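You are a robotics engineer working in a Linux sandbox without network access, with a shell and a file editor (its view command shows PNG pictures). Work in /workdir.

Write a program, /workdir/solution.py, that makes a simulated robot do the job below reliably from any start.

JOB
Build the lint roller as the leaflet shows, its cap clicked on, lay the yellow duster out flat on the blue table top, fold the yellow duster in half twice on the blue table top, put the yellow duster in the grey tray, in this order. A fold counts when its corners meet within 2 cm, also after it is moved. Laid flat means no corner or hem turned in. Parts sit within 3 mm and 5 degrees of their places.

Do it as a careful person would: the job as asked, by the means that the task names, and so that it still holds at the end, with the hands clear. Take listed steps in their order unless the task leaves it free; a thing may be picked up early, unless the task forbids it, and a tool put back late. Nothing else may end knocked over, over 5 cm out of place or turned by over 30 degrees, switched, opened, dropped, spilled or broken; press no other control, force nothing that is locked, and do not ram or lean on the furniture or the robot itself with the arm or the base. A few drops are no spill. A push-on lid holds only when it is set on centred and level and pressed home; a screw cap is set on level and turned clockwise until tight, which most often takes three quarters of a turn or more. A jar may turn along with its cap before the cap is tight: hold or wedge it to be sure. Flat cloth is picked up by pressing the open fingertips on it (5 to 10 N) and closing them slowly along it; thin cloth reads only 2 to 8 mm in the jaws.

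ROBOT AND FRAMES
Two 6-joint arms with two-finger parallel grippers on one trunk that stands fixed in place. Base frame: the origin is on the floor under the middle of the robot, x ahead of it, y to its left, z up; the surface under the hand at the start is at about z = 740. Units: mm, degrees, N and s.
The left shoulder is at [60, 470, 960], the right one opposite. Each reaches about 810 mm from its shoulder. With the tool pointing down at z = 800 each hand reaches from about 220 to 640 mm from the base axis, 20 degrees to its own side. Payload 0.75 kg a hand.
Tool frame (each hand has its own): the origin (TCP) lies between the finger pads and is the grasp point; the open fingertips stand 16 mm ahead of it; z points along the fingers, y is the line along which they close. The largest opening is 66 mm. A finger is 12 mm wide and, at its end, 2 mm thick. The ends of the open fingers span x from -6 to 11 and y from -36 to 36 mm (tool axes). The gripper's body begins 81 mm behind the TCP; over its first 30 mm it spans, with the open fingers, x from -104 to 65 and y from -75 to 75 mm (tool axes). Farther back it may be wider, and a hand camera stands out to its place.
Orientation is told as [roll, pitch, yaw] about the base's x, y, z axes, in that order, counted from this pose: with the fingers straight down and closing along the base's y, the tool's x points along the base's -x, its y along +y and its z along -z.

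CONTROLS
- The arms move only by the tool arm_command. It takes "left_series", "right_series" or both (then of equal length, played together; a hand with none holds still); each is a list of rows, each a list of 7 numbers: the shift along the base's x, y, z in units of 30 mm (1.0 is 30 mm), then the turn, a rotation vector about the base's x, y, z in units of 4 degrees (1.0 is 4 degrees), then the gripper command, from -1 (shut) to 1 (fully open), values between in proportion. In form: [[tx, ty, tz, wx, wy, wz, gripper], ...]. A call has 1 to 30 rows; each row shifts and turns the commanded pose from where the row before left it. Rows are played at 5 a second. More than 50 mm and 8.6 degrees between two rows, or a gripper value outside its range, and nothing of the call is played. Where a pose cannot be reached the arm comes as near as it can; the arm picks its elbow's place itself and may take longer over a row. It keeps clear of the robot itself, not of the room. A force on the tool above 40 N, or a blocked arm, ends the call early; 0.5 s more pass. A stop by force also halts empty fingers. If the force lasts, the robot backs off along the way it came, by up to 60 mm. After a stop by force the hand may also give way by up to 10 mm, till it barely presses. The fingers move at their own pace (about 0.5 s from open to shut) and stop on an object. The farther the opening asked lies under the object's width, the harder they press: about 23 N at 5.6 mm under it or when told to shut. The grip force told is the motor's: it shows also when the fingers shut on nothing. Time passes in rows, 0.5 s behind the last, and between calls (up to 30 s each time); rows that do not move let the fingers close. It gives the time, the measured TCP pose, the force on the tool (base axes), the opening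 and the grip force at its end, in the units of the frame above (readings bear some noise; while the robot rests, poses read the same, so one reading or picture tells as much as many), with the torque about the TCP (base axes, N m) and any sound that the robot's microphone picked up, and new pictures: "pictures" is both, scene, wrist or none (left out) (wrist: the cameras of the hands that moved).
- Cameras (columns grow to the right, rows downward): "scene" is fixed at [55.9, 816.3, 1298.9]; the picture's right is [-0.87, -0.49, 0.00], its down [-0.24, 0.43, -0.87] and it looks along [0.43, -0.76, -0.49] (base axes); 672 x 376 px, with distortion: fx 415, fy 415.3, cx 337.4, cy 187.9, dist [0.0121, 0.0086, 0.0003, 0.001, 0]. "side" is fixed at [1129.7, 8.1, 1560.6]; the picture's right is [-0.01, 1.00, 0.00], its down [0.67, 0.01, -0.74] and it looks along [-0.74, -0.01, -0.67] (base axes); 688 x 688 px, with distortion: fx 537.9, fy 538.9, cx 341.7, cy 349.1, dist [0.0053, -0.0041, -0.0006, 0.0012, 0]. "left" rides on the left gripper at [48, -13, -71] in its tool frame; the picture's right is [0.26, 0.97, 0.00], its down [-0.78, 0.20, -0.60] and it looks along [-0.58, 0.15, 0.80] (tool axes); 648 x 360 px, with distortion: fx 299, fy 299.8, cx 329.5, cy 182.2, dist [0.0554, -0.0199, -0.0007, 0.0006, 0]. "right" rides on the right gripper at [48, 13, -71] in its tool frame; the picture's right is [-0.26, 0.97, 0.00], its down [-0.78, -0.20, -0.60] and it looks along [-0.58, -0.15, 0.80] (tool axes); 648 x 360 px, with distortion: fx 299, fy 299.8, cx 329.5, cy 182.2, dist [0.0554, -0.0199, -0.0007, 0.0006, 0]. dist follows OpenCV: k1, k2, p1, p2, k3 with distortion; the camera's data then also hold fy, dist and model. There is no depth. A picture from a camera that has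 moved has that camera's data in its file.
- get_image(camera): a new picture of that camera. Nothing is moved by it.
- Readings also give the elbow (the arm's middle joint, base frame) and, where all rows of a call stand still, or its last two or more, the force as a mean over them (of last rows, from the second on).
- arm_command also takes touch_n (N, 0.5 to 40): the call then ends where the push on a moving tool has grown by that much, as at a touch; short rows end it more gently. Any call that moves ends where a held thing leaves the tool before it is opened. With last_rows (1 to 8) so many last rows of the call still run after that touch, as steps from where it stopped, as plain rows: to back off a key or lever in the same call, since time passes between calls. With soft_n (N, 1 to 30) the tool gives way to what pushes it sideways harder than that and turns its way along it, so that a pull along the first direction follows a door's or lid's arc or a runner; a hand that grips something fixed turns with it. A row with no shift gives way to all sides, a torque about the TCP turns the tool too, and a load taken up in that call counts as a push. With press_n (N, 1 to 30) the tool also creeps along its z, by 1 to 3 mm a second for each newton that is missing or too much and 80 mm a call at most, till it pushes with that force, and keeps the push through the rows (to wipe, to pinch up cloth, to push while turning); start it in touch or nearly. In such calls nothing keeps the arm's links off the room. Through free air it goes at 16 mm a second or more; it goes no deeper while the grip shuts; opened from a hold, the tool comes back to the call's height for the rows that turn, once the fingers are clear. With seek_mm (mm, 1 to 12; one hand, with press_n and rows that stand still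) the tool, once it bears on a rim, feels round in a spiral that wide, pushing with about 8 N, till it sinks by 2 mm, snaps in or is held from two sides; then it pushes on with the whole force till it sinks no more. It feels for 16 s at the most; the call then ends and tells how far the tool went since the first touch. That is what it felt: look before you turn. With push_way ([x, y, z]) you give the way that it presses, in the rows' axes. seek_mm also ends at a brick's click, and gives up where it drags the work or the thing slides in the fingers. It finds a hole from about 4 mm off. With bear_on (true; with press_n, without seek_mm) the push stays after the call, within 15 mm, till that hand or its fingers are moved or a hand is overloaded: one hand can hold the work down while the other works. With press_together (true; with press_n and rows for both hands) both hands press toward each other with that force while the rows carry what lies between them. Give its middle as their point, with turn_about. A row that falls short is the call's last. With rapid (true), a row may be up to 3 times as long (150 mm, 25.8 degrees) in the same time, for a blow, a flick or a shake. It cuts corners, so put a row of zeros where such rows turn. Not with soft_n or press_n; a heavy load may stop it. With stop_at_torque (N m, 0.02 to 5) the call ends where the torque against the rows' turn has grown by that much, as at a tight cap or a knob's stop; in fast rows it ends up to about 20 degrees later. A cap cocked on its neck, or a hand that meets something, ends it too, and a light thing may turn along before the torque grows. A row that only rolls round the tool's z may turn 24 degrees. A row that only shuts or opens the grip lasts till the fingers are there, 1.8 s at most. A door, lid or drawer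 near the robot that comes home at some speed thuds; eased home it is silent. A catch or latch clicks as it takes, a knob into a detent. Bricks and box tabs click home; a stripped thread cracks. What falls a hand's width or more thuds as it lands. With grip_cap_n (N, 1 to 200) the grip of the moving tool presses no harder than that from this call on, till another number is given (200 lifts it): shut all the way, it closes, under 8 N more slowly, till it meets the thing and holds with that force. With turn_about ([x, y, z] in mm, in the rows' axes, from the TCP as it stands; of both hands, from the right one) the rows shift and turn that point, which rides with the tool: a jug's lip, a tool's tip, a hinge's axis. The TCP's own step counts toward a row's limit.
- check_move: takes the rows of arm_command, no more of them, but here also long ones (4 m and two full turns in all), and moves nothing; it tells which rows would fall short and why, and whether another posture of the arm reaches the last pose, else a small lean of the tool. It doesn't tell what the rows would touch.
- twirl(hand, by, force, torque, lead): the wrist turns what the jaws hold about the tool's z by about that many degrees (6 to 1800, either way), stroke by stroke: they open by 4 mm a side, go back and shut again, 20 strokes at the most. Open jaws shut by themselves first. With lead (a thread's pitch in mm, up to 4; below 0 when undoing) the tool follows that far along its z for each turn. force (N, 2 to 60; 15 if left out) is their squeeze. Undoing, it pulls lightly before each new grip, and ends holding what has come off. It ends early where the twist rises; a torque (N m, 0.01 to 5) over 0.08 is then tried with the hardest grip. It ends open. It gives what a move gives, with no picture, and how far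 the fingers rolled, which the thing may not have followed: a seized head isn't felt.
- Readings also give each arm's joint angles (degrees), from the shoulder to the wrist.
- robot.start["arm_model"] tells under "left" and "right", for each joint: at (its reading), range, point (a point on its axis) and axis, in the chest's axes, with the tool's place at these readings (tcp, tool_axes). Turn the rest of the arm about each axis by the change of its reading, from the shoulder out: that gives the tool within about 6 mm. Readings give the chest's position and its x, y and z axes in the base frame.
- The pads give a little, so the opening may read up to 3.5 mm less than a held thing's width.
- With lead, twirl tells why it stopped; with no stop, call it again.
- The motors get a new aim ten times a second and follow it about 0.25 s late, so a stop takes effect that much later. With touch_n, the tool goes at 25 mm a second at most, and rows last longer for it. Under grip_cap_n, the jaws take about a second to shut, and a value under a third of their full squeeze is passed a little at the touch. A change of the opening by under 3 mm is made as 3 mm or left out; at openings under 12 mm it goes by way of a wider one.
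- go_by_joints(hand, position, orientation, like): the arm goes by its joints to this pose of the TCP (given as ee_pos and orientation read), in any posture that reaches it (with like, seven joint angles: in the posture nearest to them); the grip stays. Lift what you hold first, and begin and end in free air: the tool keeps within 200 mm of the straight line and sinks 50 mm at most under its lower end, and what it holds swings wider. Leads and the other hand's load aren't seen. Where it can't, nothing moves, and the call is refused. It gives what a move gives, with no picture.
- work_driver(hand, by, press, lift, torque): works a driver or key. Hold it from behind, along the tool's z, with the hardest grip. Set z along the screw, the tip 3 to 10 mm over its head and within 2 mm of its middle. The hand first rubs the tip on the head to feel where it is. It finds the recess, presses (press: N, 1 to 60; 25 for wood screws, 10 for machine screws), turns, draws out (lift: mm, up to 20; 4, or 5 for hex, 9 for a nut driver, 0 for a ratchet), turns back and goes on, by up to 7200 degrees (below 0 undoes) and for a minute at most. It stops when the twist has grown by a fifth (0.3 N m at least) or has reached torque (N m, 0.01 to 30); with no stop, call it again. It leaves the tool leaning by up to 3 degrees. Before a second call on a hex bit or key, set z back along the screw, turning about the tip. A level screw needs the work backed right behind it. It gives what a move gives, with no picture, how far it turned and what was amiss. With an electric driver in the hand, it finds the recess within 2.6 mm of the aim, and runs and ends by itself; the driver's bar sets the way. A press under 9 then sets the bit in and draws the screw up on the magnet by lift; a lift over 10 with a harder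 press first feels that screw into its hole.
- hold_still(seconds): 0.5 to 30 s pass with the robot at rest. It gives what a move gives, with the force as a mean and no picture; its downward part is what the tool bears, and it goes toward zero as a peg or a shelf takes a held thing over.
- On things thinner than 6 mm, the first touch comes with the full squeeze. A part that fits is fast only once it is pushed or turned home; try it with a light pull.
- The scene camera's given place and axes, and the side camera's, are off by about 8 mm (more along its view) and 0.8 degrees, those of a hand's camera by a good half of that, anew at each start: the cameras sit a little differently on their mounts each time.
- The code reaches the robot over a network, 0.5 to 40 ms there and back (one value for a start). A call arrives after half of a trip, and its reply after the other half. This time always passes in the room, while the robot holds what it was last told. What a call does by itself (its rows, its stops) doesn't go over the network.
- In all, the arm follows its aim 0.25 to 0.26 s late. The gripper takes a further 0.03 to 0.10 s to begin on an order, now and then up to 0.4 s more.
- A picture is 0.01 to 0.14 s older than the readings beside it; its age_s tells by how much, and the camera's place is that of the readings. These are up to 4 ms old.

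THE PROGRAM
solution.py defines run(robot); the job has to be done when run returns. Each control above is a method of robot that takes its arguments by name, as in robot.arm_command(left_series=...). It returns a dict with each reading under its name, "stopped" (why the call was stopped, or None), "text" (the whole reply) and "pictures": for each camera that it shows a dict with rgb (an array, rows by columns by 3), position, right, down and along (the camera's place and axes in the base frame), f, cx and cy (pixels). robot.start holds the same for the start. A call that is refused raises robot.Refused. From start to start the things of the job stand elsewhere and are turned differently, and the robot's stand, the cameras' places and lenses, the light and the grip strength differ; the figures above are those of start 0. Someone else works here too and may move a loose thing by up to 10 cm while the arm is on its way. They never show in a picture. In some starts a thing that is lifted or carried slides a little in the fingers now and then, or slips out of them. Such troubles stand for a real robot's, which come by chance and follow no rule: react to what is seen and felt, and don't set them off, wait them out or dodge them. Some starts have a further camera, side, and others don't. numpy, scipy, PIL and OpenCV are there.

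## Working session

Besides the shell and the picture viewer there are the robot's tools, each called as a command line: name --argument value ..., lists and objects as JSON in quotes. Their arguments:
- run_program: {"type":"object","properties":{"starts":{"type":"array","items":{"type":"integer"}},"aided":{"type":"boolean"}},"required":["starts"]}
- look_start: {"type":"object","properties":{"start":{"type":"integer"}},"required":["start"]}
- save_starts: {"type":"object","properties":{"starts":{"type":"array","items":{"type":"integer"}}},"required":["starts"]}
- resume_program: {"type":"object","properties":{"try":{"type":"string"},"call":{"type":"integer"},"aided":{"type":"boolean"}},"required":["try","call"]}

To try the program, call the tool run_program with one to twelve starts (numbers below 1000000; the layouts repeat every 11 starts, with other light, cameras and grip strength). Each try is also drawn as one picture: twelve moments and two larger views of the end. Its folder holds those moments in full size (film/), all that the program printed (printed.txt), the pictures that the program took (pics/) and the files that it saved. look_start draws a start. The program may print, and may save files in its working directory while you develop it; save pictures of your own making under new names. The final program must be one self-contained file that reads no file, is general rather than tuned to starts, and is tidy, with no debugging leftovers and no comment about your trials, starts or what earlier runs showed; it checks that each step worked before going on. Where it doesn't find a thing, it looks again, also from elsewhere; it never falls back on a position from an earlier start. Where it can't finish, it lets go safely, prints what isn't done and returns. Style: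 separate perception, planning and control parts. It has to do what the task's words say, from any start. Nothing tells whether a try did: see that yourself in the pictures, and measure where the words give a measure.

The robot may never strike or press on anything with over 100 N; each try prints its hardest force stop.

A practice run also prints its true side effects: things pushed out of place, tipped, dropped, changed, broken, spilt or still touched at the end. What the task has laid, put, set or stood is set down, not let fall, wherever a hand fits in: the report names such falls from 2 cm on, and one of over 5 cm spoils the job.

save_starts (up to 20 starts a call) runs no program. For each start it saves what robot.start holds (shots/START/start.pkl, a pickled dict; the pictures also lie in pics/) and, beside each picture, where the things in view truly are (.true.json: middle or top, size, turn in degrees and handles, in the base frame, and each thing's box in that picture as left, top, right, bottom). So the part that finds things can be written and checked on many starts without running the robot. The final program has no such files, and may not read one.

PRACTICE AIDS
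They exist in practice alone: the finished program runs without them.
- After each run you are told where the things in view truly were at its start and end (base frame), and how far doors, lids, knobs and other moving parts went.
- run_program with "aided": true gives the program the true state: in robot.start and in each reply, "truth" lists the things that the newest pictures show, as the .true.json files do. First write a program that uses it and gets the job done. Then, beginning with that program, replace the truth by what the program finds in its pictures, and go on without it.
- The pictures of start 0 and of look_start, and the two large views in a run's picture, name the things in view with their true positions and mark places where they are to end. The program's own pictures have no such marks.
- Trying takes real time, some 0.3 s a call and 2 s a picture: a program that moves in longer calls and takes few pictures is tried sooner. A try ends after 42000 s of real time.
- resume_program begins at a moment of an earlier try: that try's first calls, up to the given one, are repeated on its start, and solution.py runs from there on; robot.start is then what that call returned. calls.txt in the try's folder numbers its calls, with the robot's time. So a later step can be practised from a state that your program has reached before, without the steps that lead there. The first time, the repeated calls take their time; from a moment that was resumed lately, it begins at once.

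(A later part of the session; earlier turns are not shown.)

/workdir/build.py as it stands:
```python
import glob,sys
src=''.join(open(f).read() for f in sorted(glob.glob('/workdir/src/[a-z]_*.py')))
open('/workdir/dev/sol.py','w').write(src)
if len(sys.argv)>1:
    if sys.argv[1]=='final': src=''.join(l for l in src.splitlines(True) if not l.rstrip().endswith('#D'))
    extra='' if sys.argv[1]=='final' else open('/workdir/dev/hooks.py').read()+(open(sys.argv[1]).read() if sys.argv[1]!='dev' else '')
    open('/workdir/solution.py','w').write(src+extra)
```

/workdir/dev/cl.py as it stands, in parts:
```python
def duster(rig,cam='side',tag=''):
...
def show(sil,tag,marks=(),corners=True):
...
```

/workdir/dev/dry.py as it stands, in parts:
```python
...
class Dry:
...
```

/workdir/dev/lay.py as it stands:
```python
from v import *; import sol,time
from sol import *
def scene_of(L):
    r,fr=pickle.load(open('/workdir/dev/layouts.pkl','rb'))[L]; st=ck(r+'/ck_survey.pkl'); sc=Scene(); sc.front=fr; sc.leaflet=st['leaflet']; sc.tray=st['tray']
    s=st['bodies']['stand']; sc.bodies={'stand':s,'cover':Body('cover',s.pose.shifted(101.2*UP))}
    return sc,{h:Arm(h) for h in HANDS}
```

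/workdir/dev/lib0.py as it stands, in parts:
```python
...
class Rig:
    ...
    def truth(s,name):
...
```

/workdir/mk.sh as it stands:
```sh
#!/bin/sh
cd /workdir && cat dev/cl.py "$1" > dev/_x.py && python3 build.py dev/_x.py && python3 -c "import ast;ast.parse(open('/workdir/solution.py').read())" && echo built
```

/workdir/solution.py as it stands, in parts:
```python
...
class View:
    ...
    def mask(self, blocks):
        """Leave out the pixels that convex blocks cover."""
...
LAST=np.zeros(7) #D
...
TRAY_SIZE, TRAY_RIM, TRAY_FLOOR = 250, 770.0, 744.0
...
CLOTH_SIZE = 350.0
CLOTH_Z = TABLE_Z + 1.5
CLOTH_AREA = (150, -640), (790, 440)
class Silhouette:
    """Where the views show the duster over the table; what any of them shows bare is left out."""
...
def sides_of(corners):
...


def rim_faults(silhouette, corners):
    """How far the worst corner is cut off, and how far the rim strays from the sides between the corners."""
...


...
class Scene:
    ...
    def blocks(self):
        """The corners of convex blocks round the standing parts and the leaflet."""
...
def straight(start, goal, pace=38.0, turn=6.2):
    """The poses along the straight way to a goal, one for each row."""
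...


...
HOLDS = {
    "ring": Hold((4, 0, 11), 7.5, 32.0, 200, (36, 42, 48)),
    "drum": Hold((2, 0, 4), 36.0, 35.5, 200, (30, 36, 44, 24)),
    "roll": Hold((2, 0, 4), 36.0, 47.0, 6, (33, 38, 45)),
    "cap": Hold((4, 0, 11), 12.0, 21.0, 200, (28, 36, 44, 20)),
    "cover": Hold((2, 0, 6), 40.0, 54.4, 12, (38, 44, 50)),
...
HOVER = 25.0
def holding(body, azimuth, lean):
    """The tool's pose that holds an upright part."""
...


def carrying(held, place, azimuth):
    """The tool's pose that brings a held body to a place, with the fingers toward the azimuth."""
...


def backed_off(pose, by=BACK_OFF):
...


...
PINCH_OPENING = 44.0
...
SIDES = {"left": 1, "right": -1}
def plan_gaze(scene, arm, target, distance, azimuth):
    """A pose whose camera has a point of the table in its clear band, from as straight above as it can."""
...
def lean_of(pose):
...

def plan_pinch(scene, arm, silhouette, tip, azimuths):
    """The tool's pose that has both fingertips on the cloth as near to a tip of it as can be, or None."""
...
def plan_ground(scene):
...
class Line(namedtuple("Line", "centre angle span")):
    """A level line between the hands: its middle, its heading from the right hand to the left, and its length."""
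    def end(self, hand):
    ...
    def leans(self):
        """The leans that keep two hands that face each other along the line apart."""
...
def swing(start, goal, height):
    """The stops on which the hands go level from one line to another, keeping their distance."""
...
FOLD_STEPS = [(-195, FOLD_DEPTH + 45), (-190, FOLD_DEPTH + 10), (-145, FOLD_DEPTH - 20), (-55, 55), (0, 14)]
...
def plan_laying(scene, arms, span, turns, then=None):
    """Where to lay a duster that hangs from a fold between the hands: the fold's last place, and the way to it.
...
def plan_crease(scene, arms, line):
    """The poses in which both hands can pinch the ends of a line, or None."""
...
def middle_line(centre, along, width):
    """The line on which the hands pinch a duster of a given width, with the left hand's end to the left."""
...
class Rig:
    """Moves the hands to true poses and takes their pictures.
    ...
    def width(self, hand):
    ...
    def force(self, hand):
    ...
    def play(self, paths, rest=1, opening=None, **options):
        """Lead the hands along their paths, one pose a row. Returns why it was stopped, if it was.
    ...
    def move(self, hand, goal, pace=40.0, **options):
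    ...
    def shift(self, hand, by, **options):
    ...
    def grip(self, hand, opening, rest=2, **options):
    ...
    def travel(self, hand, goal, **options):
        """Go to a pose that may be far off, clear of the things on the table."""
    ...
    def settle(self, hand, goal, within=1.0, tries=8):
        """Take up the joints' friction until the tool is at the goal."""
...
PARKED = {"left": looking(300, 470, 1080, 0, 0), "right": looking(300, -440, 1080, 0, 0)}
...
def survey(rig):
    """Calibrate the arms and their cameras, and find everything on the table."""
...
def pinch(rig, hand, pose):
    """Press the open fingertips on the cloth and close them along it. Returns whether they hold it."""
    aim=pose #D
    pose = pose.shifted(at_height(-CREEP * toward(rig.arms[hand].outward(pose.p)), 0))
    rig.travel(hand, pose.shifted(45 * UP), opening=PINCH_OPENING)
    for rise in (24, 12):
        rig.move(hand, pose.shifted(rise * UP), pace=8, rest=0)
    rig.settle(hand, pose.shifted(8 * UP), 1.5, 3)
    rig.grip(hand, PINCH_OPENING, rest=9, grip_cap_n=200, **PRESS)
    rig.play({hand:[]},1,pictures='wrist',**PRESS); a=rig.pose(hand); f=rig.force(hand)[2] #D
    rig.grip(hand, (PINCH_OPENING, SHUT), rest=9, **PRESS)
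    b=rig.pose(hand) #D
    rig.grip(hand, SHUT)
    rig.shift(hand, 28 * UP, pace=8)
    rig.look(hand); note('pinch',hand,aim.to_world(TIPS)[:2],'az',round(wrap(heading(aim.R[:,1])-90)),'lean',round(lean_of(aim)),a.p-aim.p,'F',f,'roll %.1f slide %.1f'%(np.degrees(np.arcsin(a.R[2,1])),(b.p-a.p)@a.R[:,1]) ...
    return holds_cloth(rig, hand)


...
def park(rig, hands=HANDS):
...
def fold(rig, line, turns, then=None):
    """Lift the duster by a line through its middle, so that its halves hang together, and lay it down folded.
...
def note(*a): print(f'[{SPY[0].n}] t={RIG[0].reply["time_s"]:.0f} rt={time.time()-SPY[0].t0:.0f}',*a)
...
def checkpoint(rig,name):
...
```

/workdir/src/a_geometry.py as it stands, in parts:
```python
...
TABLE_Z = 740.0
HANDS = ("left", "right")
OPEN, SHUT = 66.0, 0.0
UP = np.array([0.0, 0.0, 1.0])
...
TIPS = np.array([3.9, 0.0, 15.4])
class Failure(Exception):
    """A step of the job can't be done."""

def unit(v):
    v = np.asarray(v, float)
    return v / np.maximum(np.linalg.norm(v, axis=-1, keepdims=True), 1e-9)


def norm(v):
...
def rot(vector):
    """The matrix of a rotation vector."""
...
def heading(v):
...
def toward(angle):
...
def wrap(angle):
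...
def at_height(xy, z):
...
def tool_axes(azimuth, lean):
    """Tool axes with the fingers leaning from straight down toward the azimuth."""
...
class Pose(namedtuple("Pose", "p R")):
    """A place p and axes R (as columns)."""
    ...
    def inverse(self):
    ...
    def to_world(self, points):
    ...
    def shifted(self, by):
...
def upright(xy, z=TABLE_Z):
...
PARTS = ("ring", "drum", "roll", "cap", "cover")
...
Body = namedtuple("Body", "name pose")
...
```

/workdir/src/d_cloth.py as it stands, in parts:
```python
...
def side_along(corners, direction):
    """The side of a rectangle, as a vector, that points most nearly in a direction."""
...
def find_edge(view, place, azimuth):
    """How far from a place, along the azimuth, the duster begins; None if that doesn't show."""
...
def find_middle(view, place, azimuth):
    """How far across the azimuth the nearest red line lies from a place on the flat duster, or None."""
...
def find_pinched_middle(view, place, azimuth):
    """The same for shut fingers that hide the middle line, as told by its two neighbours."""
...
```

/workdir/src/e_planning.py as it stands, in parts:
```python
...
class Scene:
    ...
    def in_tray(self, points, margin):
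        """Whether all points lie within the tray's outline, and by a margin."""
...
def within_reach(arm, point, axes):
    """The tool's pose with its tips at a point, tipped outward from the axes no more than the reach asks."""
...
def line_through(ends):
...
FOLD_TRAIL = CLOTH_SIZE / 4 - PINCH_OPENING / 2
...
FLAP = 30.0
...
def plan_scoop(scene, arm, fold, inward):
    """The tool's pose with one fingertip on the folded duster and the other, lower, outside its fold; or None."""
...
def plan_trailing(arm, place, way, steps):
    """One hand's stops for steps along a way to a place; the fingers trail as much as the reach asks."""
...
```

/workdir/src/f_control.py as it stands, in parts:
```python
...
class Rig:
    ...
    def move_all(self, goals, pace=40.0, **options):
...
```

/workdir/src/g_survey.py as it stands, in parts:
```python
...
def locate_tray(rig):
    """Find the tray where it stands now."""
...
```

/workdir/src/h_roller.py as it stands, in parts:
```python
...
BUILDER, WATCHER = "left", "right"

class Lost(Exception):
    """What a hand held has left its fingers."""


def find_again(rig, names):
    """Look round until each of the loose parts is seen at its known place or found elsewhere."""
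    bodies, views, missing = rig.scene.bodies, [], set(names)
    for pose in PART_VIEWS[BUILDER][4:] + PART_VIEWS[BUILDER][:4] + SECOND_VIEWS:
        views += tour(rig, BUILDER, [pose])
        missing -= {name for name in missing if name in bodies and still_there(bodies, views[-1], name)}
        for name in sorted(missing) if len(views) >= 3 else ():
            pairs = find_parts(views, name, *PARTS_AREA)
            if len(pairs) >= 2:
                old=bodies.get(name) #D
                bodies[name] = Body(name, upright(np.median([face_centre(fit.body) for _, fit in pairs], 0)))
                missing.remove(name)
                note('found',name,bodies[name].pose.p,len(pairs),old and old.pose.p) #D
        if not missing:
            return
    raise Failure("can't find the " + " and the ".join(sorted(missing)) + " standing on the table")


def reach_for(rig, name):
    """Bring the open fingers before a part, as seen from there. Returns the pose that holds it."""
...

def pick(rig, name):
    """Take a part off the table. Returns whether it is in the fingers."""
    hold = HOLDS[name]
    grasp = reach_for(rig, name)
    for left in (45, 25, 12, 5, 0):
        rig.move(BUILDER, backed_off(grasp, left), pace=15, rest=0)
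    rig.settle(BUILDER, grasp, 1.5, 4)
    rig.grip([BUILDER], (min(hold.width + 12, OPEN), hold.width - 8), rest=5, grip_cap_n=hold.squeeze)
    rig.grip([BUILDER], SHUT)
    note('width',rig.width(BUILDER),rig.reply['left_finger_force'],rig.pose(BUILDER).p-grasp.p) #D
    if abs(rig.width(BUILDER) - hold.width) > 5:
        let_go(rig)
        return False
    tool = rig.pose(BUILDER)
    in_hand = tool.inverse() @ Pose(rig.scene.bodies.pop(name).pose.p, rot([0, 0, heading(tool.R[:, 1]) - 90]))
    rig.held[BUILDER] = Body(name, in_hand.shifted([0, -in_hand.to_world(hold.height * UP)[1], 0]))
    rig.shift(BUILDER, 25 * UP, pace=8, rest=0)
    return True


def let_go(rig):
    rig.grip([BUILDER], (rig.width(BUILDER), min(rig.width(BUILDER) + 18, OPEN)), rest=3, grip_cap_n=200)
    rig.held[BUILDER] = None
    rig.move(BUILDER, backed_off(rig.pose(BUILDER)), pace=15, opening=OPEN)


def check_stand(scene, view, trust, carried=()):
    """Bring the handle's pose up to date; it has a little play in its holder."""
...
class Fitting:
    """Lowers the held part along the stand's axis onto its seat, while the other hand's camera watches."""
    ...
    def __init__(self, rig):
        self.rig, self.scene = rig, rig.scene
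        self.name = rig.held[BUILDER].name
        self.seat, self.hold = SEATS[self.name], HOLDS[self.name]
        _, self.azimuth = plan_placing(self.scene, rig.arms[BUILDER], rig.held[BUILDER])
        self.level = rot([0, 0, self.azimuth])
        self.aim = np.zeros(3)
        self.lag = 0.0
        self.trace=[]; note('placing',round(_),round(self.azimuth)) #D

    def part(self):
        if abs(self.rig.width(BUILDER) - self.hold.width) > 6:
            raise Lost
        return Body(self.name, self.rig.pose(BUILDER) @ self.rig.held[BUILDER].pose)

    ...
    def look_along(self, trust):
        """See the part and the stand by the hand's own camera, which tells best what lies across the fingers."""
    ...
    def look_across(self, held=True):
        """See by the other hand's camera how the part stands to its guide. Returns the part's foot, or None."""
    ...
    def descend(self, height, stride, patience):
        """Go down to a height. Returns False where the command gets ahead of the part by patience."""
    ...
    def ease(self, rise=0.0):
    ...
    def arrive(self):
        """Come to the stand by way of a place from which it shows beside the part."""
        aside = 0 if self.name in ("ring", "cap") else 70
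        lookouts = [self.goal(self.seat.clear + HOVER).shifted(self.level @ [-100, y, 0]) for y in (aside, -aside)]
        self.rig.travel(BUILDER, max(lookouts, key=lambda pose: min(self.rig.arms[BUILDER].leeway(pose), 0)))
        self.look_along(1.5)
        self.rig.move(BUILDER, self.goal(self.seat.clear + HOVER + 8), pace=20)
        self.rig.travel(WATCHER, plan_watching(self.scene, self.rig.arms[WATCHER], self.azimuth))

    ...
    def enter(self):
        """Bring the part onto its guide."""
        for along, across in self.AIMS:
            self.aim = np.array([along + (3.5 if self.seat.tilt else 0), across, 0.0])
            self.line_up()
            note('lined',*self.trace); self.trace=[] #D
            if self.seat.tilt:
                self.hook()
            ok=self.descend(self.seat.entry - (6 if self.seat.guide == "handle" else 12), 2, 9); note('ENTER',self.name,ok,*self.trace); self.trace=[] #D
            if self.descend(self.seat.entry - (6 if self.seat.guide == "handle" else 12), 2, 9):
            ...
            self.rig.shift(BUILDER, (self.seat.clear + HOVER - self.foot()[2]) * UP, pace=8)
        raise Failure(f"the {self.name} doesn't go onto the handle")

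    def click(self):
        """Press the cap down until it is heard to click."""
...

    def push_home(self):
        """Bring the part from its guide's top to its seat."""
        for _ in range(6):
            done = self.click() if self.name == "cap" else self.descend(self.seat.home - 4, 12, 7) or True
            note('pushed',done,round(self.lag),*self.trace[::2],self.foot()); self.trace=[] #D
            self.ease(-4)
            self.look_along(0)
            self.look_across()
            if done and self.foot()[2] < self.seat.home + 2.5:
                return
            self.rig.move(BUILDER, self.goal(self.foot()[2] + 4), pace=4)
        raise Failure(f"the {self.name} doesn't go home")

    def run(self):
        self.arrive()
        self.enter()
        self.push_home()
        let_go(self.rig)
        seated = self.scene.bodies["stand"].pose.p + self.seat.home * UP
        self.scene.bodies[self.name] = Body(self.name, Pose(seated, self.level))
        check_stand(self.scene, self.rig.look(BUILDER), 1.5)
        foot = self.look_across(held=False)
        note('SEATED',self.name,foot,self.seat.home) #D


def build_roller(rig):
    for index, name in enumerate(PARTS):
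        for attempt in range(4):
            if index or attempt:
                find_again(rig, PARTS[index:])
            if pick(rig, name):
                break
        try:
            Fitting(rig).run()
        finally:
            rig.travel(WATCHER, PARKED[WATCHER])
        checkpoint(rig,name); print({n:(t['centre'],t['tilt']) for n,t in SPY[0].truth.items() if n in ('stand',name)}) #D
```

```bash
cd /workdir; cat > dev/ed.py <<'E'
def sub(f,a,b,n=1):
    f='/workdir/src/'+f; s=open(f).read(); assert s.count(a)>=1,(f,a); open(f,'w').write(s.replace(a,b,n))
def cut(f,a,b,new=''):
    f='/workdir/src/'+f; s=open(f).read(); i=s.index(a); j=len(s) if b is None else s.index(b,i); open(f,'w').write(s[:i]+new+s[j:])
E
cd dev; python3 - <<'E'
from ed import *
f='h_roller.py'
cut(f,'class Lost(','def find_again(')
sub('a_geometry.py','''def unit(v):''','''class Setback(Exception):
    """A step went wrong, but it can be begun anew."""


def unit(v):''')
cut(f,'def pick(','def let_go(','''def pick(rig, name, grasp):
    """Move the open fingers forward round an upright part and close them. Returns whether they hold it."""
    hold = HOLDS[name]
    for left in (45, 25, 12, 5, 0):
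        rig.move(BUILDER, backed_off(grasp, left), pace=15, rest=0)
    rig.settle(BUILDER, grasp, 1.5, 4)
    rig.grip([BUILDER], (min(hold.width + 12, OPEN), hold.width - 8), rest=5, grip_cap_n=hold.squeeze)
    rig.grip([BUILDER], SHUT)
    note('width',rig.width(BUILDER),rig.reply['left_finger_force'],rig.pose(BUILDER).p-grasp.p) #D
    if abs(rig.width(BUILDER) - hold.width) > 5:
        let_go(rig)
        return False
    tool = rig.pose(BUILDER)
    in_hand = tool.inverse() @ Pose(rig.scene.bodies.pop(name).pose.p, rot([0, 0, heading(tool.R[:, 1]) - 90]))
    rig.held[BUILDER] = Body(name, in_hand.shifted([0, -in_hand.to_world(hold.height * UP)[1], 0]))
    return True


''')
sub(f,'''        self.level = rot([0, 0, self.azimuth])
''','''        self.origin = self.part().pose
        self.level = rot([0, 0, self.azimuth])
''')
sub(f,'''    def part(self):
        if abs(self.rig.width(BUILDER) - self.hold.width) > 6:
            raise Lost
''','''    def holds(self):
        return self.rig.held[BUILDER] is not None and abs(self.rig.width(BUILDER) - self.hold.width) < 6

    def part(self):
        if not self.holds():
            raise Setback(f"the {self.name} has slipped out of the fingers")
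''')
sub(f,'''        aside = 0 if self.name''','''        self.rig.shift(BUILDER, 25 * UP, pace=8, rest=0)
        aside = 0 if self.name''')
sub(f,'''raise Failure(f"the {self.name} doesn't go onto the handle")''','''raise Setback(f"the {self.name} doesn't go onto the handle")''')
cut(f,'    def push_home(self):',None,'''    def push_home(self):
        """Bring the part from its guide's top to its seat."""
        for _ in range(6):
            if self.name != "cap":
                self.descend(self.seat.home - 4, 12, 7)
            clicked = self.name == "cap" and self.click()
            note('pushed',clicked,round(self.lag),*self.trace[::2],self.foot()); self.trace=[] #D
            self.ease(-4)
            if clicked:
                return
            self.look_along(0)
            self.look_across()
            if self.name != "cap" and self.foot()[2] < self.seat.home + 2.5:
                return
            self.rig.move(BUILDER, self.goal(self.foot()[2] + 4), pace=4)
        raise Setback(f"the {self.name} doesn't go home")

    def leave(self):
        """Let go, and look whether the part is on the stand. Returns its height over its seat, or None."""
        let_go(self.rig)
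        seated = Body(self.name, Pose(self.scene.bodies["stand"].pose.p + self.seat.home * UP, self.level))
        self.scene.bodies[self.name] = seated
        check_stand(self.scene, self.rig.look(BUILDER), 1.5)
        foot = self.look_across(held=False)
        note('SEATED',self.name,foot,self.seat.home) #D
        return None if foot is None else foot[2] - self.seat.home

    def take_again(self, gap):
        """Take hold of the part, which has stayed a gap above its seat, and bring it home."""
        body = self.scene.bodies[self.name] = Body(self.name, self.scene.bodies[self.name].pose.shifted(gap * UP))
        if pick(self.rig, self.name, holding(body, self.azimuth, self.hold.leans[0])):
            self.push_home()

    def put_back(self):
        """Draw the part off the stand and set it down where it stood."""
        rig = self.rig
        rig.shift(BUILDER, max(self.seat.clear + HOVER - self.foot()[2], 0) * UP, pace=8)
        rig.travel(WATCHER, PARKED[WATCHER])
        goal = carrying(rig.held[BUILDER], self.origin, heading(self.origin.R[:, 0]))
        rig.travel(BUILDER, goal.shifted(40 * UP))
        for rise in (20, 8, 3, 0, -1):
            rig.move(BUILDER, goal.shifted(rise * UP), pace=5, rest=0)
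        let_go(rig)
        self.scene.bodies[self.name] = Body(self.name, upright(self.origin.p))

    def run(self):
        """Returns whether the part is on its seat; in any case the hand has let go of it."""
        try:
            self.arrive()
            self.enter()
            self.push_home()
            gap = self.leave()
            if gap is not None and gap > 3:
                self.take_again(gap)
                self.leave()
            return True
        except Setback as setback:
            print(f"Trying again: {setback}.")
        if self.holds():
            self.put_back()
            return False
        gap = self.leave()
        if gap is None:
            del self.scene.bodies[self.name]
        elif gap > 2:
            self.take_again(gap)
            self.leave()
        return gap is not None


def build_roller(rig):
    for index, name in enumerate(PARTS):
        for attempt in range(4):
            if index or attempt or not all(part in rig.scene.bodies for part in PARTS):
                find_again(rig, PARTS[index:])
            seated = pick(rig, name, reach_for(rig, name)) and Fitting(rig).run()
            rig.travel(WATCHER, PARKED[WATCHER])
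            if seated:
                break
        else:
            raise Failure(f"the {name} can't be put on the handle")
        checkpoint(rig,name); print({n:(t['centre'],t['tilt']) for n,t in SPY[0].truth.items() if n in ('stand',name)}) #D
    park(rig)
''')
E
cat > ../src/i_duster.py <<'E'


# ======================================================================================
# The job: handling the duster
# ======================================================================================

PRESS = {"press_n": 8, "push_way": [0.0, 0.0, -1.0]}
# While they press, the fingertips creep away from the shoulder by about this much.
CREEP = 3.5
# What the jaws read on a pleat lies below this for one layer of cloth, and above it for two.
ONE_LAYER = 3.1


def stop(x, y, z, azimuth=0.0, lean=0.0):
    return Pose(np.array([x, y, z], float), tool_axes(azimuth, lean))


def gaze(rig, hand, targets, distance, azimuth):
    """Views of those points of the table that the hand can look at."""
    views = []
    for target in targets:
        pose = plan_gaze(rig.scene, rig.arms[hand], target, distance, azimuth)
        if pose is None: note('no gaze',hand,target) #D
        if pose is not None:
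            rig.travel(hand, pose, opening=OPEN)
            views.append(rig.look(hand))
            views[-1].mask(rig.scene.blocks())
    return views


def look_over(rig, hand, targets, azimuth, z=CLOTH_Z):
    """The duster's silhouette, from views of the targets or else of the whole table."""
    views = gaze(rig, hand, targets, 400, azimuth)
    cloth = Silhouette(views, *CLOTH_AREA, 2.0, z)
    if cloth.area < 3000:
        views += gaze(rig, hand, [(x, -SIDES[hand] * y) for y in (0, 350) for x in (260, 400, 540)], 400, azimuth)
        cloth = Silhouette(views, *CLOTH_AREA, 2.0, z)
    show(cloth,'over') #D
    if cloth.area < 3000:
        raise Setback("the duster isn't in sight")
    return cloth


def holds_cloth(rig, hand):
    return rig.openings[hand] == SHUT and rig.width(hand) > 0.8


def check_hold(rig, hands=HANDS):
    if not all(holds_cloth(rig, hand) for hand in hands):
        note('LOST',[rig.width(h) for h in hands]) #D
        raise Setback("the duster has slipped out of the fingers")


def line_between(rig):
    return line_through({hand: rig.tips(hand) for hand in HANDS})


def touch_down(rig, poses, rise=8):
    """Bring the open fingertips from just above down on the cloth; from the given rise on, they feel their way."""
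    poses = {hand: pose.shifted(at_height(-CREEP * toward(rig.arms[hand].outward(pose.p)), rise))
             for hand, pose in poses.items()}
    for more in (16, 4):
        rig.move_all({hand: pose.shifted(more * UP) for hand, pose in poses.items()}, 8, rest=0)
    for hand, pose in poses.items():
        rig.settle(hand, pose, 1.5, 3)
    rig.grip(poses, PINCH_OPENING, 8 + rise // 4, grip_cap_n=200, **PRESS)


def gather(rig, hands, shift=(0, 0)):
    """Close the pressing fingertips along the cloth, while the hands shift."""
    shares = np.linspace(0.1, 1, 10)
    paths = {hand: [rig.pose(hand).shifted(share * at_height(shift, 0)) for share in shares] for hand in hands}
    if rig.play(paths, 0, (PINCH_OPENING, SHUT), **PRESS):
        rig.grip(hands, (min(map(rig.width, hands)), SHUT), 4, **PRESS)
    rig.grip(hands, SHUT)


def pinch(rig, hand, pose):
    """Pinch up a pleat of cloth. Returns whether the fingers hold it."""
    rig.travel(hand, pose.shifted(45 * UP), opening=PINCH_OPENING)
    touch_down(rig, {hand: pose})
    a=rig.pose(hand); f=rig.force(hand)[2] #D
    gather(rig, [hand])
    rig.shift(hand, 28 * UP, pace=8)
    note('pinch',hand,pose.to_world(TIPS)[:2],'az',round(wrap(heading(pose.R[:,1])-90)),'lean',round(lean_of(pose)),a.p-pose.p,'F',f,'w',rig.width(hand)) #D
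    return holds_cloth(rig, hand)


def take_tip(rig, hand, tip, way, azimuths=None):
    """Look closely at a tip of the duster that points a given way, and pinch it."""
    arm = rig.arms[hand]
    outward = arm.outward(tip)
    for attempt in range(3):
        targets = [tip - 20 * way + ahead * toward(outward) for ahead in (-35, 35)]
        near = Silhouette(gaze(rig, hand, targets, 240, outward), tip - 120, tip + 120, 1.0)
        rim = near.rim[near.sure & (norm(near.rim - tip) < 60)]
        if not len(rim):
            show(near,'nothing') #D
            break
        tip = rim[(rim @ way).argmax()]
        pose = plan_pinch(rig.scene, arm, near, tip - 10 * attempt * way,
                          outward + np.arange(-110, 111, 10) if azimuths is None else azimuths)
        show(near,'near',[tip]+([] if pose is None else [pose.to_world(TIPS+[0,y,0])[:2] for y in (-23,23)])) #D
        if pose is None:
            break
        if pinch(rig, hand, pose):
            return
    note('take_tip failed',hand) #D
    raise Setback("a tip of the duster can't be pinched")


def release(rig, hands, opening=PINCH_OPENING):
    """Open the fingers slowly and draw them off the cloth."""
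    rig.grip(hands, (SHUT, opening), 1 + int(opening / 6.5))
    rig.move_all({hand: backed_off(rig.pose(hand), 80) for hand in hands}, 12)


def bring_to_height(rig, hands, height):
    rig.lead({hand: [Pose(at_height(rig.tips(hand), TABLE_Z + height), rig.pose(hand).R)] for hand in hands}, 15)


def clear_hands(rig):
    """Set down what the hands still hold of the duster, and take them out of the way."""
    holding_hands = [hand for hand in HANDS if holds_cloth(rig, hand)]
    if holding_hands:
        bring_to_height(rig, holding_hands, 45)
        release(rig, holding_hands)
    park(rig, sorted(HANDS, key=lambda hand: -rig.tips(hand)[2]))


def tauten(rig, most):
    """Move the hands apart until the cloth pulls at them. Returns the span at which it is just straight."""
    pulls = []
    while line_between(rig).span < most:
        along = at_height(toward(line_between(rig).angle), 0)
        rig.play({hand: [rig.pose(hand).shifted(4 * side * along)] for hand, side in SIDES.items()}, 0)
        check_hold(rig)
        pulls.append((rig.force("right") - rig.force("left")) @ along / 2)
        if len(pulls) > 2 and pulls[-1] > min(pulls[1:]) + 3 or len(pulls) > 60:
            break
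    note('  pulls',round(line_between(rig).span),np.array(pulls[-12:])) #D
    return line_between(rig).span - 6


# ======================================================================================
# The job: spreading the duster
# ======================================================================================

class Spreading:
    """Brings the duster from a heap to lie flat.

    The tail of a cloth that was hung up and then drawn out along the table is one of its corners,
    and the hem across from one that is held straight hangs free. So each grip leads to a better one.
    """

    def __init__(self, rig):
        self.rig = rig
        self.near, self.middle = plan_ground(rig.scene)
        self.by_hem = False

    def both(self, *places):
        """Lead both hands through places: how far from the near side, at which height, how far apart."""
        def stop_for(side, x, z, span):
            turn, lean = (90, Line(None, 90, span).leans()[0]) if self.by_hem else (25, 0)
            return stop(self.near + x, self.middle + side * span / 2, TABLE_Z + z, -side * turn, lean)

        self.rig.lead({hand: [stop_for(side, *place) for place in places] for hand, side in SIDES.items()})
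        check_hold(self.rig)

    def hang_up(self):
        """Lift the duster clear of the table and straighten it between the hands. Returns their span."""
        rig, span = self.rig, np.clip(line_between(self.rig).span - 15, 210, 290 if self.by_hem else 230)
        bring_to_height(rig, HANDS, 140)
        self.both((150, 280, span), (150, 390, span))
        span=tauten(rig, 375); duster(rig,tag=f'taut {span:.0f}'); return span #D
        return tauten(rig, 375)

    def look(self, *aheads):
        return look_over(self.rig, "right", [(self.near + ahead, self.middle - 20) for ahead in aheads], 15)

    def take_heap(self):
        """Take the duster by the right hand at the first of its tips that can be pinched."""
        for turn in (0, 60, -60, 130, -130):
            heap = self.look(70, 210, 350)
            way = toward(self.rig.arms["right"].outward(heap.centre()) + 180 + turn)
            try:
                return take_tip(self.rig, "right", heap.tip(way), way)
            except Setback:
                continue
        raise Setback("the duster can't be picked up")

    def draw_out(self):
        """Draw the duster out to the right by the right hand, and give its tail to the left hand."""
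        rig, x, y = self.rig, self.near + 110, max(self.middle, -90)
        bring_to_height(rig, ["right"], 210)
        rig.lead({"right": [stop(x, y, 1130, 50), stop(x, y + 90, 1240, 55)]}, 35, rest=4)
        duster(rig,tag='hang') #D
        rig.lead({"right": [stop(x, y + 150, 1205, 55), stop(x, y + 60, 1060, 50), stop(x, y - 100, 920, 45),
                            stop(x, y - 270, 830, 45)]})
        duster(rig,tag='drawn') #D
        check_hold(rig, ["right"])
        strip = look_over(rig, "left", [(x, y + 160), (x, y + 20)], -80)
        hold = rig.tips("right")[:2]
        tail = strip.rim[norm(strip.rim - hold).argmax()]
        take_tip(rig, "left", tail, unit(tail - hold))

    def take_tail(self, span):
        """Draw the duster out toward the robot and give its tail to the right hand."""
        slack = np.clip(span - 60, 220, 280)
        self.both((350, 375, span), (320, 290, span), (195, 135, span), (90, 60, slack), (34, 18, slack))
        duster(self.rig,tag='toward') #D
        release(self.rig, ["right"])
        take_tip(self.rig, "right", self.look(170, 310).tip(toward(-10)), toward(-10))
        self.by_hem = False

    def lay_free_hem(self, span):
        """Lay the lower part of the duster out on the near side, and let go of it."""
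        self.both((-5, 355, span), (10, 335, span), (110, 295, span), (190, 262, span), (290, 165, span),
                  (280, 100, 250), (260, 22, 250))
        duster(self.rig,tag='away') #D
        release(self.rig, HANDS)
        park(self.rig, ["left"])

    def take_hem(self, cloth):
        """Take the duster's two near corners."""
        tips = {hand: cloth.tip(toward(180 - 45 * side)) for hand, side in SIDES.items()}
        line = line_through(tips)
        note('hem',*tips.values(),round(line.span)) #D
        if line.span < 200:
            raise Setback("the duster's hem doesn't lie open")
        for hand in HANDS[::-1]:
            take_tip(self.rig, hand, tips[hand], toward(line.angle + 90 - 45 * SIDES[hand]),
                     line.azimuth(hand) + (np.arange(-30, 31, 10) if line.span < 300 else np.zeros(1)))
        self.by_hem = True

    def lay_flat(self, span):
        """Lay the duster out toward the robot, and smooth the pleats out of the corners that were held."""
        rig = self.rig
        self.both((400, 345, span), (392, 322, span), (340, 285, span), (215, 140, span), (120, 58, span), (56, 14, span))
        duster(rig,tag='laid') #D
        rig.grip(HANDS, SHUT, 8, **PRESS)
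        rig.move_all({hand: rig.pose(hand).shifted([-PINCH_OPENING / 2 - 2, 0, 0]) for hand in HANDS}, 2.5,
                     rest=0, opening=(SHUT, PINCH_OPENING + 4), **PRESS)
        rig.move_all({hand: rig.pose(hand).shifted(80 * UP) for hand in HANDS}, 10)
        park(rig, ["left"])

    def is_flat(self, cloth):
        corners = cloth.corners()
        cut, stray = rim_faults(cloth, corners)
        duster(self.rig,tag=f'FLAT? sides {sides_of(corners)} cut {cut:.1f} stray {stray:.1f} area {cloth.area/350**2:.3f}') #D
        return np.abs(sides_of(corners) - CLOTH_SIZE - 3).max() < 13 and cut < 12 and stray < 9

    def run(self):
        """Returns the middle of the flat duster."""
        self.take_heap()
        self.draw_out()
        self.take_tail(self.hang_up())
        fresh = False
        for _ in range(9):
            span = self.hang_up()
            budget() #D
            if span > 355:
                self.take_tail(span)
                fresh = False
            elif fresh and span > 312 and max(map(self.rig.width, HANDS)) < ONE_LAYER + 0.6:
                self.lay_flat(span)
                cloth = self.look(40, 175, 310)
                if self.is_flat(cloth):
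                    return cloth.centre()
                self.take_hem(cloth)
                fresh = False
            else:
                self.lay_free_hem(span)
                self.take_hem(self.look(80, 210))
                fresh = True
        raise Setback("the duster doesn't come to lie flat")
E
cat > ../src/j_folding.py <<'E'


# ======================================================================================
# The job: folding the duster and putting it away
# ======================================================================================

# A fold: the layers that it doubles, the duster's length along its crease, how far within the edges the
# hands pinch, how much longer the leading half is taken, and the turns that the crease may be laid at.
Fold = namedtuple("Fold", "layers width margin lead turns")
FIRST_FOLD = Fold(1, CLOTH_SIZE, 12, 7, (75, 68, 82, 90))
SECOND_FOLD = Fold(2, CLOTH_SIZE / 2, 16, 0, (0, -20, 20))


def look_at_rectangle(rig, centre, size, z=CLOTH_Z):
    """The corners of the duster, which has to lie near a place as a rectangle of a given length and width."""
    aheads = (-130, 0, 130) if size[0] > 200 else (-70, 70)
    cloth = look_over(rig, "right", [centre + [ahead, 0] for ahead in aheads], 15, z)
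    corners = cloth.corners()
    errors = np.sort(sides_of(corners))[::-1] - np.repeat(size, 2)
    c=duster(rig,tag=f'RECT {size} sides {sides_of(corners)} faults {np.array(rim_faults(cloth,corners))}'); note('GAPS',np.sort(norm(c[:,None]-c[None])[np.triu_indices(4,1)])) #D
    if errors.max() > 22 or errors.min() < -18:
        raise Setback("the duster doesn't lie as it should")
    return corners


def hover_over(rig, line, margin):
    """Look from just above at both ends of the duster's middle line. Returns the line as seen there, or None."""
    poses, ends = plan_crease(rig.scene, rig.arms, line), {}
    if poses is None:
        raise Setback("there is no room to pinch the duster's middle")
    for hand in HANDS:
        rig.travel(hand, backed_off(poses[hand], 42), opening=PINCH_OPENING)
        view, azimuth = rig.look(hand), line.azimuth(hand)
        edge = find_edge(view, line.end(hand), azimuth)
        middle = find_middle(view, line.end(hand), azimuth)
        note('hover',hand,edge,middle,'%.3f'%LAST[0]) #D
        if edge is None:
            return None
        ends[hand] = line.end(hand) + (edge + margin) * toward(azimuth) + (middle or 0) * toward(azimuth + 90)
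    return line_through(ends)


def pinch_middle(rig, line, fold):
    """Pinch both ends of the middle line, again and again until the halves on both sides are as long as wanted."""
    lead = toward(line.angle + 90)
    poses = plan_crease(rig.scene, rig.arms, line._replace(centre=line.centre - fold.lead / 2 * lead))
    if poses is None:
        raise Setback("there is no room to pinch the duster's middle")
    for attempt in range(4):
        touch_down(rig, poses)
        for h in poses: v=rig.look(h,**PRESS); note('  open',h,find_middle(v,rig.tips(h)[:2],line.azimuth(h)),'%.3f'%LAST[0],rig.pose(h).p-poses[h].p,rig.force(h)[2],'roll %.1f'%np.degrees(np.arcsin(rig.pose(h).R[2,1]))) #D
        gather(rig, poses)
        again = {}
        for hand, pose in poses.items():
            inward, across = toward(line.azimuth(hand)), toward(line.azimuth(hand) + 90)
            middle = find_pinched_middle(rig.look(hand), rig.tips(hand)[:2], line.azimuth(hand))
            note('  shut',hand,middle,(LAST[:2]*1000).round(),LAST[2:4],'want %.1f'%(fold.lead/2*lead@across),'w',rig.width(hand)) #D
            error = 0.0 if middle is None else middle - fold.lead / 2 * lead @ across
            thin = rig.width(hand) < (0.8 if fold.layers == 1 else ONE_LAYER)
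            if thin or abs(error) > 2 + fold.layers / 2 + attempt / 2:
                again[hand] = pose.shifted(at_height(0.8 * error * across + 3 * thin * inward, 0))
        if not again or attempt == 3:
            break
        rig.grip(again, SHUT, 4, **PRESS)
        rig.grip(again, (SHUT, PINCH_OPENING), 9, **PRESS)
        poses = again
    check_hold(rig)


def fold_once(rig, fold, centre, along, then):
    """Lift the duster by its middle line, so that its halves hang together, and lay it down folded.

    Returns the middle of the folded duster and the way in which its fold faces.
    """
    for _ in range(3):
        corners = look_at_rectangle(rig, centre, (CLOTH_SIZE, fold.width))
        line = hover_over(rig, middle_line(corners.mean(0), side_along(corners, along), fold.margin), fold.margin)
        if line is not None:
            break
        park(rig)
    else:
        raise Setback("the duster's edges don't show")
    laying = plan_laying(rig.scene, rig.arms, line.span, fold.turns, then)
    note('crease',line.centre,round(line.angle),round(line.span),laying and (laying[0].centre,laying[0].angle),round(LAST[0])) #D
    if laying is None:
        raise Setback("there is no room to fold the duster")
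    laid, way = laying
    pinch_middle(rig, line, fold)
    line, (back, height) = line_between(rig)._replace(span=line.span - 3), FOLD_STEPS[0]
    rig.lead(line.stops(way, [(0, 60), (0, height)]), 15)
    check_hold(rig)
    duster(rig,tag='lifted'); checkpoint(rig,f'lifted{fold.layers}') #D
    rig.lead(swing(line, laid._replace(centre=laid.centre + back * way), height), 20, rest=3)
    duster(rig,tag='turned') #D
    rig.lead(laid.stops(way, FOLD_STEPS[1:]), 15)
    duster(rig,tag='folded') #D
    check_hold(rig)
    release(rig, HANDS, 20)
    park(rig)
    return laid.centre - FOLD_TRAIL * way, way


def scoop(rig, centre, way):
    """Hang the folded duster from the right hand by its last fold, which faces a given way."""
    for _ in range(4):
        corners = look_at_rectangle(rig, centre, (CLOTH_SIZE / 2,) * 2, CLOTH_Z + 6)
        ends = corners[np.argsort(corners @ way)[2:]]
        inward = max((toward(heading(ends[1] - ends[0]) + turn) for turn in (90, -90)), key=lambda v: -v @ way)
        pose = plan_scoop(rig.scene, rig.arms["right"], ends.mean(0), inward)
        if pose is None:
            break
        rig.travel("right", pose.shifted(50 * UP), opening=PINCH_OPENING)
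        rig.look('right') #D
        touch_down(rig, {"right": pose}, 16)
        rig.look('right',**PRESS); a=rig.tips('right') #D
        gather(rig, ["right"], PINCH_OPENING / 2 * inward)
        place = rig.tips("right")[:2]
        rig.look('right') #D
        rig.shift("right", 20 * UP, pace=8)
        rig.look('right'); note('scoop',ends.mean(0),a,place,'w',rig.width('right')) #D
        if 2.5 < rig.width("right") < 6.5:
            azimuth = heading(inward) - 90
            rig.lead({"right": [stop(*(place + by * inward), z, azimuth) for by, z in ((25, 830), (90, 945))]}, 20)
            check_hold(rig, ["right"])
            return
        release(rig, ["right"], 20)
    raise Setback("the folded duster can't be picked up")


def lay_packet(rig, place, way, steps):
    """Lay the hanging, folded duster down along steps that end with the fingertips at a place."""
    stops = plan_trailing(rig.arms["right"], place, way, steps)
    rig.lead({"right": stops[:1]}, 20, rest=2)
    duster(rig,tag='hangs') #D
    rig.lead({"right": stops[1:]}, 15)
    check_hold(rig, ["right"])
    release(rig, ["right"], 20)
    return place - (CLOTH_SIZE / 4 - FLAP) * way


def fold_twice(rig, centre):
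    """Returns the middle of the folded duster and the way in which its last fold faces."""
    def can_fold(scene, line, way):
        second = middle_line(line.centre - FOLD_TRAIL * way, SECOND_FOLD.width * way, SECOND_FOLD.margin)
        return all(plan_crease(scene, rig.arms, second._replace(centre=second.centre + by * way)) for by in (-8, 8))

    def can_scoop(scene, line, way):
        return all(plan_scoop(scene, rig.arms["right"], line.centre + by * way, -way) for by in (0, 35))

    centre, way = fold_once(rig, FIRST_FOLD, centre, toward(90), can_fold)
    checkpoint(rig,'fold1'); note(centre,way) #D
    centre, way = fold_once(rig, SECOND_FOLD, centre, way, can_scoop)
    checkpoint(rig,'fold2'); note(centre,way) #D
    # Laying crimps the lowest layer; hung up by its fold once more, the duster falls even.
    scoop(rig, centre, way)
    place = np.array([plan_ground(rig.scene).near + 115, rig.scene.tray.p[1] + TRAY_SIZE / 2 + 85])
    return lay_packet(rig, place, toward(-90), FOLD_STEPS), toward(-90)


def put_in_tray(rig, centre, way):
    """Draw the folded duster over the tray's wall, which holds its hems back until its fold is down."""
    locate_tray(rig)
    checkpoint(rig,'relaid'); note(centre,way) #D
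    scoop(rig, centre, way)
    tray = rig.scene.tray
    way = -tray.R[:2, 1]
    place = tray.p[:2] + (CLOTH_SIZE / 4 - FLAP + 17) * way
    lay_packet(rig, place, way, [(-290, 205), (-265, 175), (-145, 120), (-25, 60), (0, 28)])
    corners = look_at_rectangle(rig, tray.p[:2], (CLOTH_SIZE / 2,) * 2, TRAY_FLOOR + 8)
    note('INTRAY',corners-tray.p[:2]) #D
    if not rig.scene.in_tray(corners, 0):
        raise Setback("the duster doesn't lie within the tray")


# ======================================================================================
# The job as a whole
# ======================================================================================

STEPS = ("build the lint roller", "lay the duster out flat", "fold the duster twice", "put the duster in the tray")


def do_job(rig):
    """Does the job, and yields from time to time how many of its steps stand done."""
    survey(rig)
    checkpoint(rig,'survey') #D
    build_roller(rig)
    for _ in range(8):
        yield 1
        try:
            budget() #D
            locate_tray(rig)
            centre = Spreading(rig).run()
            checkpoint(rig,'flat'); note(centre) #D
            yield 2
            packet = fold_twice(rig, centre)
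            yield 3
            put_in_tray(rig, *packet)
            yield 4
            return
        except Setback as setback:
            print(f"Spreading the duster anew: {setback}.")
            clear_hands(rig)
    raise Failure("the duster keeps going astray")


def run(robot):
    rig, done = Rig(robot), 0
    try:
        for done in do_job(rig):
            continue
    except (Failure, Setback, robot.Refused) as reason:
        print(f"Giving up: {reason}. Not done: {'; '.join(STEPS[done:])}.")
    if rig.held[BUILDER] is not None:
        let_go(rig)
    clear_hands(rig)
E
cat >> cl.py <<'E'
LIMIT=5400
def budget():
    if time.time()-SPY[0].t0>LIMIT: raise Failure('dev time limit')
E
cat > x_all.py <<'E'
def main(rig,spy):
    try:
        for done in do_job(rig): note('DONE',done)
    except Failure: traceback.print_exc(limit=-2,file=sys.stdout)
    clear_hands(rig)
E
cd ..; ./mk.sh dev/x_all.py; python3 build.py final; python3 -m pyflakes solution.py 2>/dev/null | head; ./mk.sh dev/x_all.py
```

```text
built
built
```

```bash
cd /workdir/dev; cat > dry2.py <<'E'
from dry import *
import sys
sol.note=lambda *a:None
for L in map(int,sys.argv[1:]):
    d=Dry(L); sp=Spreading(d); print('L',L,'ground',round(sp.near),round(sp.middle),'gap',round(sp.middle-175-d.scene.tray.p[1]-125)); t0=time.time()
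    def at(by,span):
        sp.by_hem=by; turn=90 if by else 25; d.p={h:within_reach(d.arms[h],*stop(sp.near+150,sp.middle+SIDES[h]*span/2,1130,-SIDES[h]*turn)) for h in HANDS}
    for span in (230,370):
        at(False,span); d.tag=f'tail{span}'; slack=np.clip(span-60,220,280); sp.both((350, 375, span), (320, 290, span), (195, 135, span), (90, 60, slack), (34, 18, slack))
    for by,span in ((False,300),(True,330),(True,230)):
        at(by,span); d.tag=f'free{by},{span}'; sp.both((-5, 355, span), (10, 335, span), (110, 295, span), (190, 262, span), (290, 165, span),(280, 100, 250), (260, 22, 250))
    span=330; at(True,span); d.tag='flat'; sp.both((400, 345, span), (392, 322, span), (340, 285, span), (215, 140, span), (120, 58, span), (56, 14, span),(32,0,span))
    def can_fold(scene, line, way):
        second = middle_line(line.centre - FOLD_TRAIL * way, SECOND_FOLD.width * way, SECOND_FOLD.margin)
        return all(plan_crease(scene, d.arms, second._replace(centre=second.centre + by * way)) for by in (-8, 8))
    def can_scoop(scene, line, way):
        return all(plan_scoop(scene, d.arms["right"], line.centre + by * way, -way) for by in (0, 35))
    centre,along=np.array([sp.near+178,sp.middle]),toward(90)
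    for fold,then in ((FIRST_FOLD,can_fold),(SECOND_FOLD,can_scoop)):
        line=middle_line(centre,(fold.width+2)*along,fold.margin); P=plan_crease(d.scene,d.arms,line)
        r=plan_laying(d.scene,d.arms,line.span,fold.turns,then)
        print('  fold',fold.layers,line.centre,P and [round(lean_of(p)) for p in P.values()],r and (r[0].centre,r[0].angle),round(LAST[0]),'%.1fs'%(time.time()-t0))
        if not(P and r): break
        laid,way=r; d.p=dict(P); back,height=FOLD_STEPS[0]; d.tag='lift'; d.lead(line.stops(way,[(0,60),(0,height)])); d.tag='swing'; d.lead(swing(line,laid._replace(centre=laid.centre+back*way),height)); d.tag='lay'; d.lead(laid.stops(way,FOLD_STEPS[1:]))
        centre,along=laid.centre-FOLD_TRAIL*way,way
    else:
        d.p=dict(PARKED); d.scene.arms={}; arm=d.arms['right']
        place=np.array([sp.near + 115, d.scene.tray.p[1] + TRAY_SIZE / 2 + 85]); T=d.scene.tray.p[:2]
        for k,(edge,inward,pl,steps) in enumerate(((laid.centre+20*way,-way,place,FOLD_STEPS),(place+[0,-28],toward(90),T+[0,-75],[(-290, 205), (-265, 175), (-145, 120), (-25, 60), (0, 28)]))):
            p=plan_scoop(d.scene,arm,edge,inward)
            if p is None: print('  NO SCOOP',k); break
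            d.p['right']=p; d.tag=f'scoop{k}'; q=d.tips('right')[:2]+22*inward
            d.lead({"right": [stop(*(q + by * inward), z, heading(inward)-90) for by, z in ((25, 830), (90, 945))]}); st=plan_trailing(arm,pl,toward(-90),steps); d.tag=f'relay{k} {[round(lean_of(s)) for s in st]}'; d.lead({'right':st})
E
python3 dry2.py 0 1 2 3 4 > /tmp/a.txt & python3 dry2.py 5 6 7 8 9 10 > /tmp/b.txt; wait; cat /tmp/a.txt /tmp/b.txt | cut -c1-250
```

```text
L 0 ground 226 -48 gap 38
    tail370 {'left': [(11, (414, 134, 870)), (17, (400, 137, 1128)), (38, (574, 136, 1111))]}
    flat {'left': [(6, (258, 117, 740)), (20, (400, 116, 1125)), (46, (625, 116, 1083))], 'right': [(6, (258, -213, 740)), (8, (400, -213, 1125)), (35, (625, -212, 1083))]}
  fold 1 [404. -48.] [0, 0] (array([ 396. , -173.5]), 180) -8 3.4s
    lay {'left': [(6, (231, -173, 765)), (4, (231, -173, 765)), (23, (231, -173, 765))]}
  fold 2 [ 396. -108.] [32, 32] (array([310.5, -68. ]), 90) 7 4.1s
    relay1 [0, 0, 0, 0, 0] {'right': [(-2, (386, -461, 768)), (18, (386, -461, 768)), (0, (386, -171, 944))]}
L 1 ground 260 0 gap 38
  fold 1 [438.   0.] [0, 0] (array([ 433. , -103.3]), 165) -40 3.3s
    swing {'right': [(78, (457, -151, 940)), (-58, (644, 70, 939)), (85, (660, 110, 940))]}
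    lay {'right': [(39, (591, -145, 765)), (-59, (647, 64, 899)), (85, (657, 102, 918))]}
  fold 2 [450. -40.] [32, 32] (array([324.5, -80. ]), 90) 11 4.0s
    relay1 [0, 0, 0, 0, 0] {'right': [(-2, (434, -413, 768)), (24, (434, -413, 768)), (0, (434, -131, 934))]}
L 2 ground 264 -58 gap 32
  fold 1 [442. -58.] [0, 0] (array([ 434. , -183.5]), 180) -15 3.2s
    swing {'right': [(64, (582, -31, 939)), (0, (598, 81, 940)), (63, (598, 81, 940))]}
  fold 2 [ 434. -118.] [32, 32] (array([328.5, -78. ]), 90) 12 3.9s
    relay1 [0, 0, 0, 0, 0] {'right': [(-2, (438, -465, 768)), (24, (438, -465, 768)), (0, (438, -183, 934))]}
L 3 ground 226 -56 gap 38
    flat {'left': [(6, (258, 109, 740)), (22, (400, 108, 1125)), (47, (625, 108, 1083))], 'right': [(6, (258, -221, 740)), (7, (425, -221, 1121)), (35, (625, -220, 1083))]}
  fold 1 [404. -56.] [0, 0] (array([ 396. , -181.5]), 180) -6 3.6s
    lay {'left': [(4, (232, -181, 765)), (3, (232, -181, 765)), (26, (232, -181, 765))]}
  fold 2 [ 396. -116.] [32, 32] (array([310.5, -76. ]), 90) 7 4.3s
    relay1 [0, 0, 0, 0, 0] {'right': [(-2, (382, -469, 768)), (18, (382, -469, 768)), (0, (382, -180, 943))]}
L 4 ground 226 0 gap 38
    flat {'left': [(6, (258, 165, 740)), (12, (400, 165, 1125)), (40, (625, 164, 1084))], 'right': [(6, (258, -165, 740)), (12, (400, -165, 1125)), (40, (625, -164, 1084))]}
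  fold 1 [404.   0.] [0, 0] (array([ 439. , -123.3]), 165) -40 2.3s
    swing {'right': [(34, (666, 90, 940)), (-58, (654, 68, 940)), (85, (666, 90, 940))]}
    lay {'right': [(20, (658, 60, 907)), (-59, (658, 60, 907)), (85, (663, 82, 918))]}
  fold 2 [456. -60.] [32, 32] (array([310.5, -80. ]), 90) 8 3.0s
    relay1 [0, 0, 0, 0, 0] {'right': [(-2, (390, -413, 768)), (19, (390, -413, 768)), (0, (390, -138, 926))]}
L 5 ground 226 -28 gap 14
    flat {'left': [(6, (258, 137, 740)), (17, (400, 136, 1125)), (43, (625, 136, 1083))], 'right': [(6, (258, -193, 740)), (7, (400, -193, 1125)), (37, (625, -192, 1083))]}
  fold 1 [404. -28.] [0, 0] (array([ 396. , -133.5]), 180) -21 3.3s
    swing {'right': [(69, (543, 9, 939)), (-9, (560, 131, 940)), (70, (560, 131, 940))]}
    lay {'right': [(44, (560, -133, 765)), (-6, (560, 126, 919)), (66, (560, 126, 919))]}
  fold 2 [396. -68.] [32, 32] (array([310.5, -68. ]), 90) 7 4.0s
    relay1 [0, 0, 0, 0, 0] {'right': [(-2, (342, -417, 768)), (14, (342, -417, 768)), (0, (342, -132, 937))]}
L 6 ground 226 -52 gap 38
    tail370 {'left': [(-2, (415, 130, 870)), (18, (400, 133, 1128)), (38, (574, 132, 1111))]}
    flat {'left': [(6, (258, 113, 740)), (21, (400, 112, 1125)), (47, (625, 112, 1083))], 'right': [(6, (258, -217, 740)), (8, (425, -217, 1121)), (35, (625, -216, 1083))]}
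  fold 1 [404. -52.] [0, 0] (array([ 396. , -177.5]), 180) -7 3.2s
    lay {'left': [(5, (232, -177, 765)), (3, (232, -177, 765)), (24, (232, -177, 765))]}
  fold 2 [ 396. -112.] [32, 32] (array([310.5, -72. ]), 90) 7 3.9s
    relay1 [0, 0, 0, 0, 0] {'right': [(-2, (350, -465, 768)), (15, (350, -465, 768)), (0, (350, -180, 938))]}
L 7 ground 226 -152 gap 38
    tail370 {'left': [(10, (428, 33, 883)), (16, (411, 28, 867)), (52, (569, 32, 1115))]}
    freeFalse,300 {'left': [(-5, (512, -11, 879)), (4, (486, -26, 762)), (27, (351, -2, 1124))]}
    freeTrue,330 {'left': [(0, (515, 9, 899)), (4, (486, -27, 762)), (27, (504, -27, 834))]}
    freeTrue,230 {'left': [(11, (486, -27, 762)), (4, (486, -27, 762)), (35, (515, -37, 905))]}
    flat {'left': [(6, (258, 13, 740)), (14, (395, 13, 840)), (62, (618, 12, 1086))], 'right': [(6, (258, -317, 740)), (4, (258, -317, 740)), (26, (618, -316, 1086))]}Traceback (most recent call last):
  File "/workdir/dev/dry2.py", line 22, in <module>
    print('  fold',fold.layers,line.centre,P and [round(lean_of(p)) for p in P.values()],r and (r[0].centre,r[0].angle),round(LAST[0]),'%.1fs'%(time.time()-t0))
                                                                                                                        ~~~~~^^^^^^^^^
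OverflowError: cannot convert float infinity to integer
```

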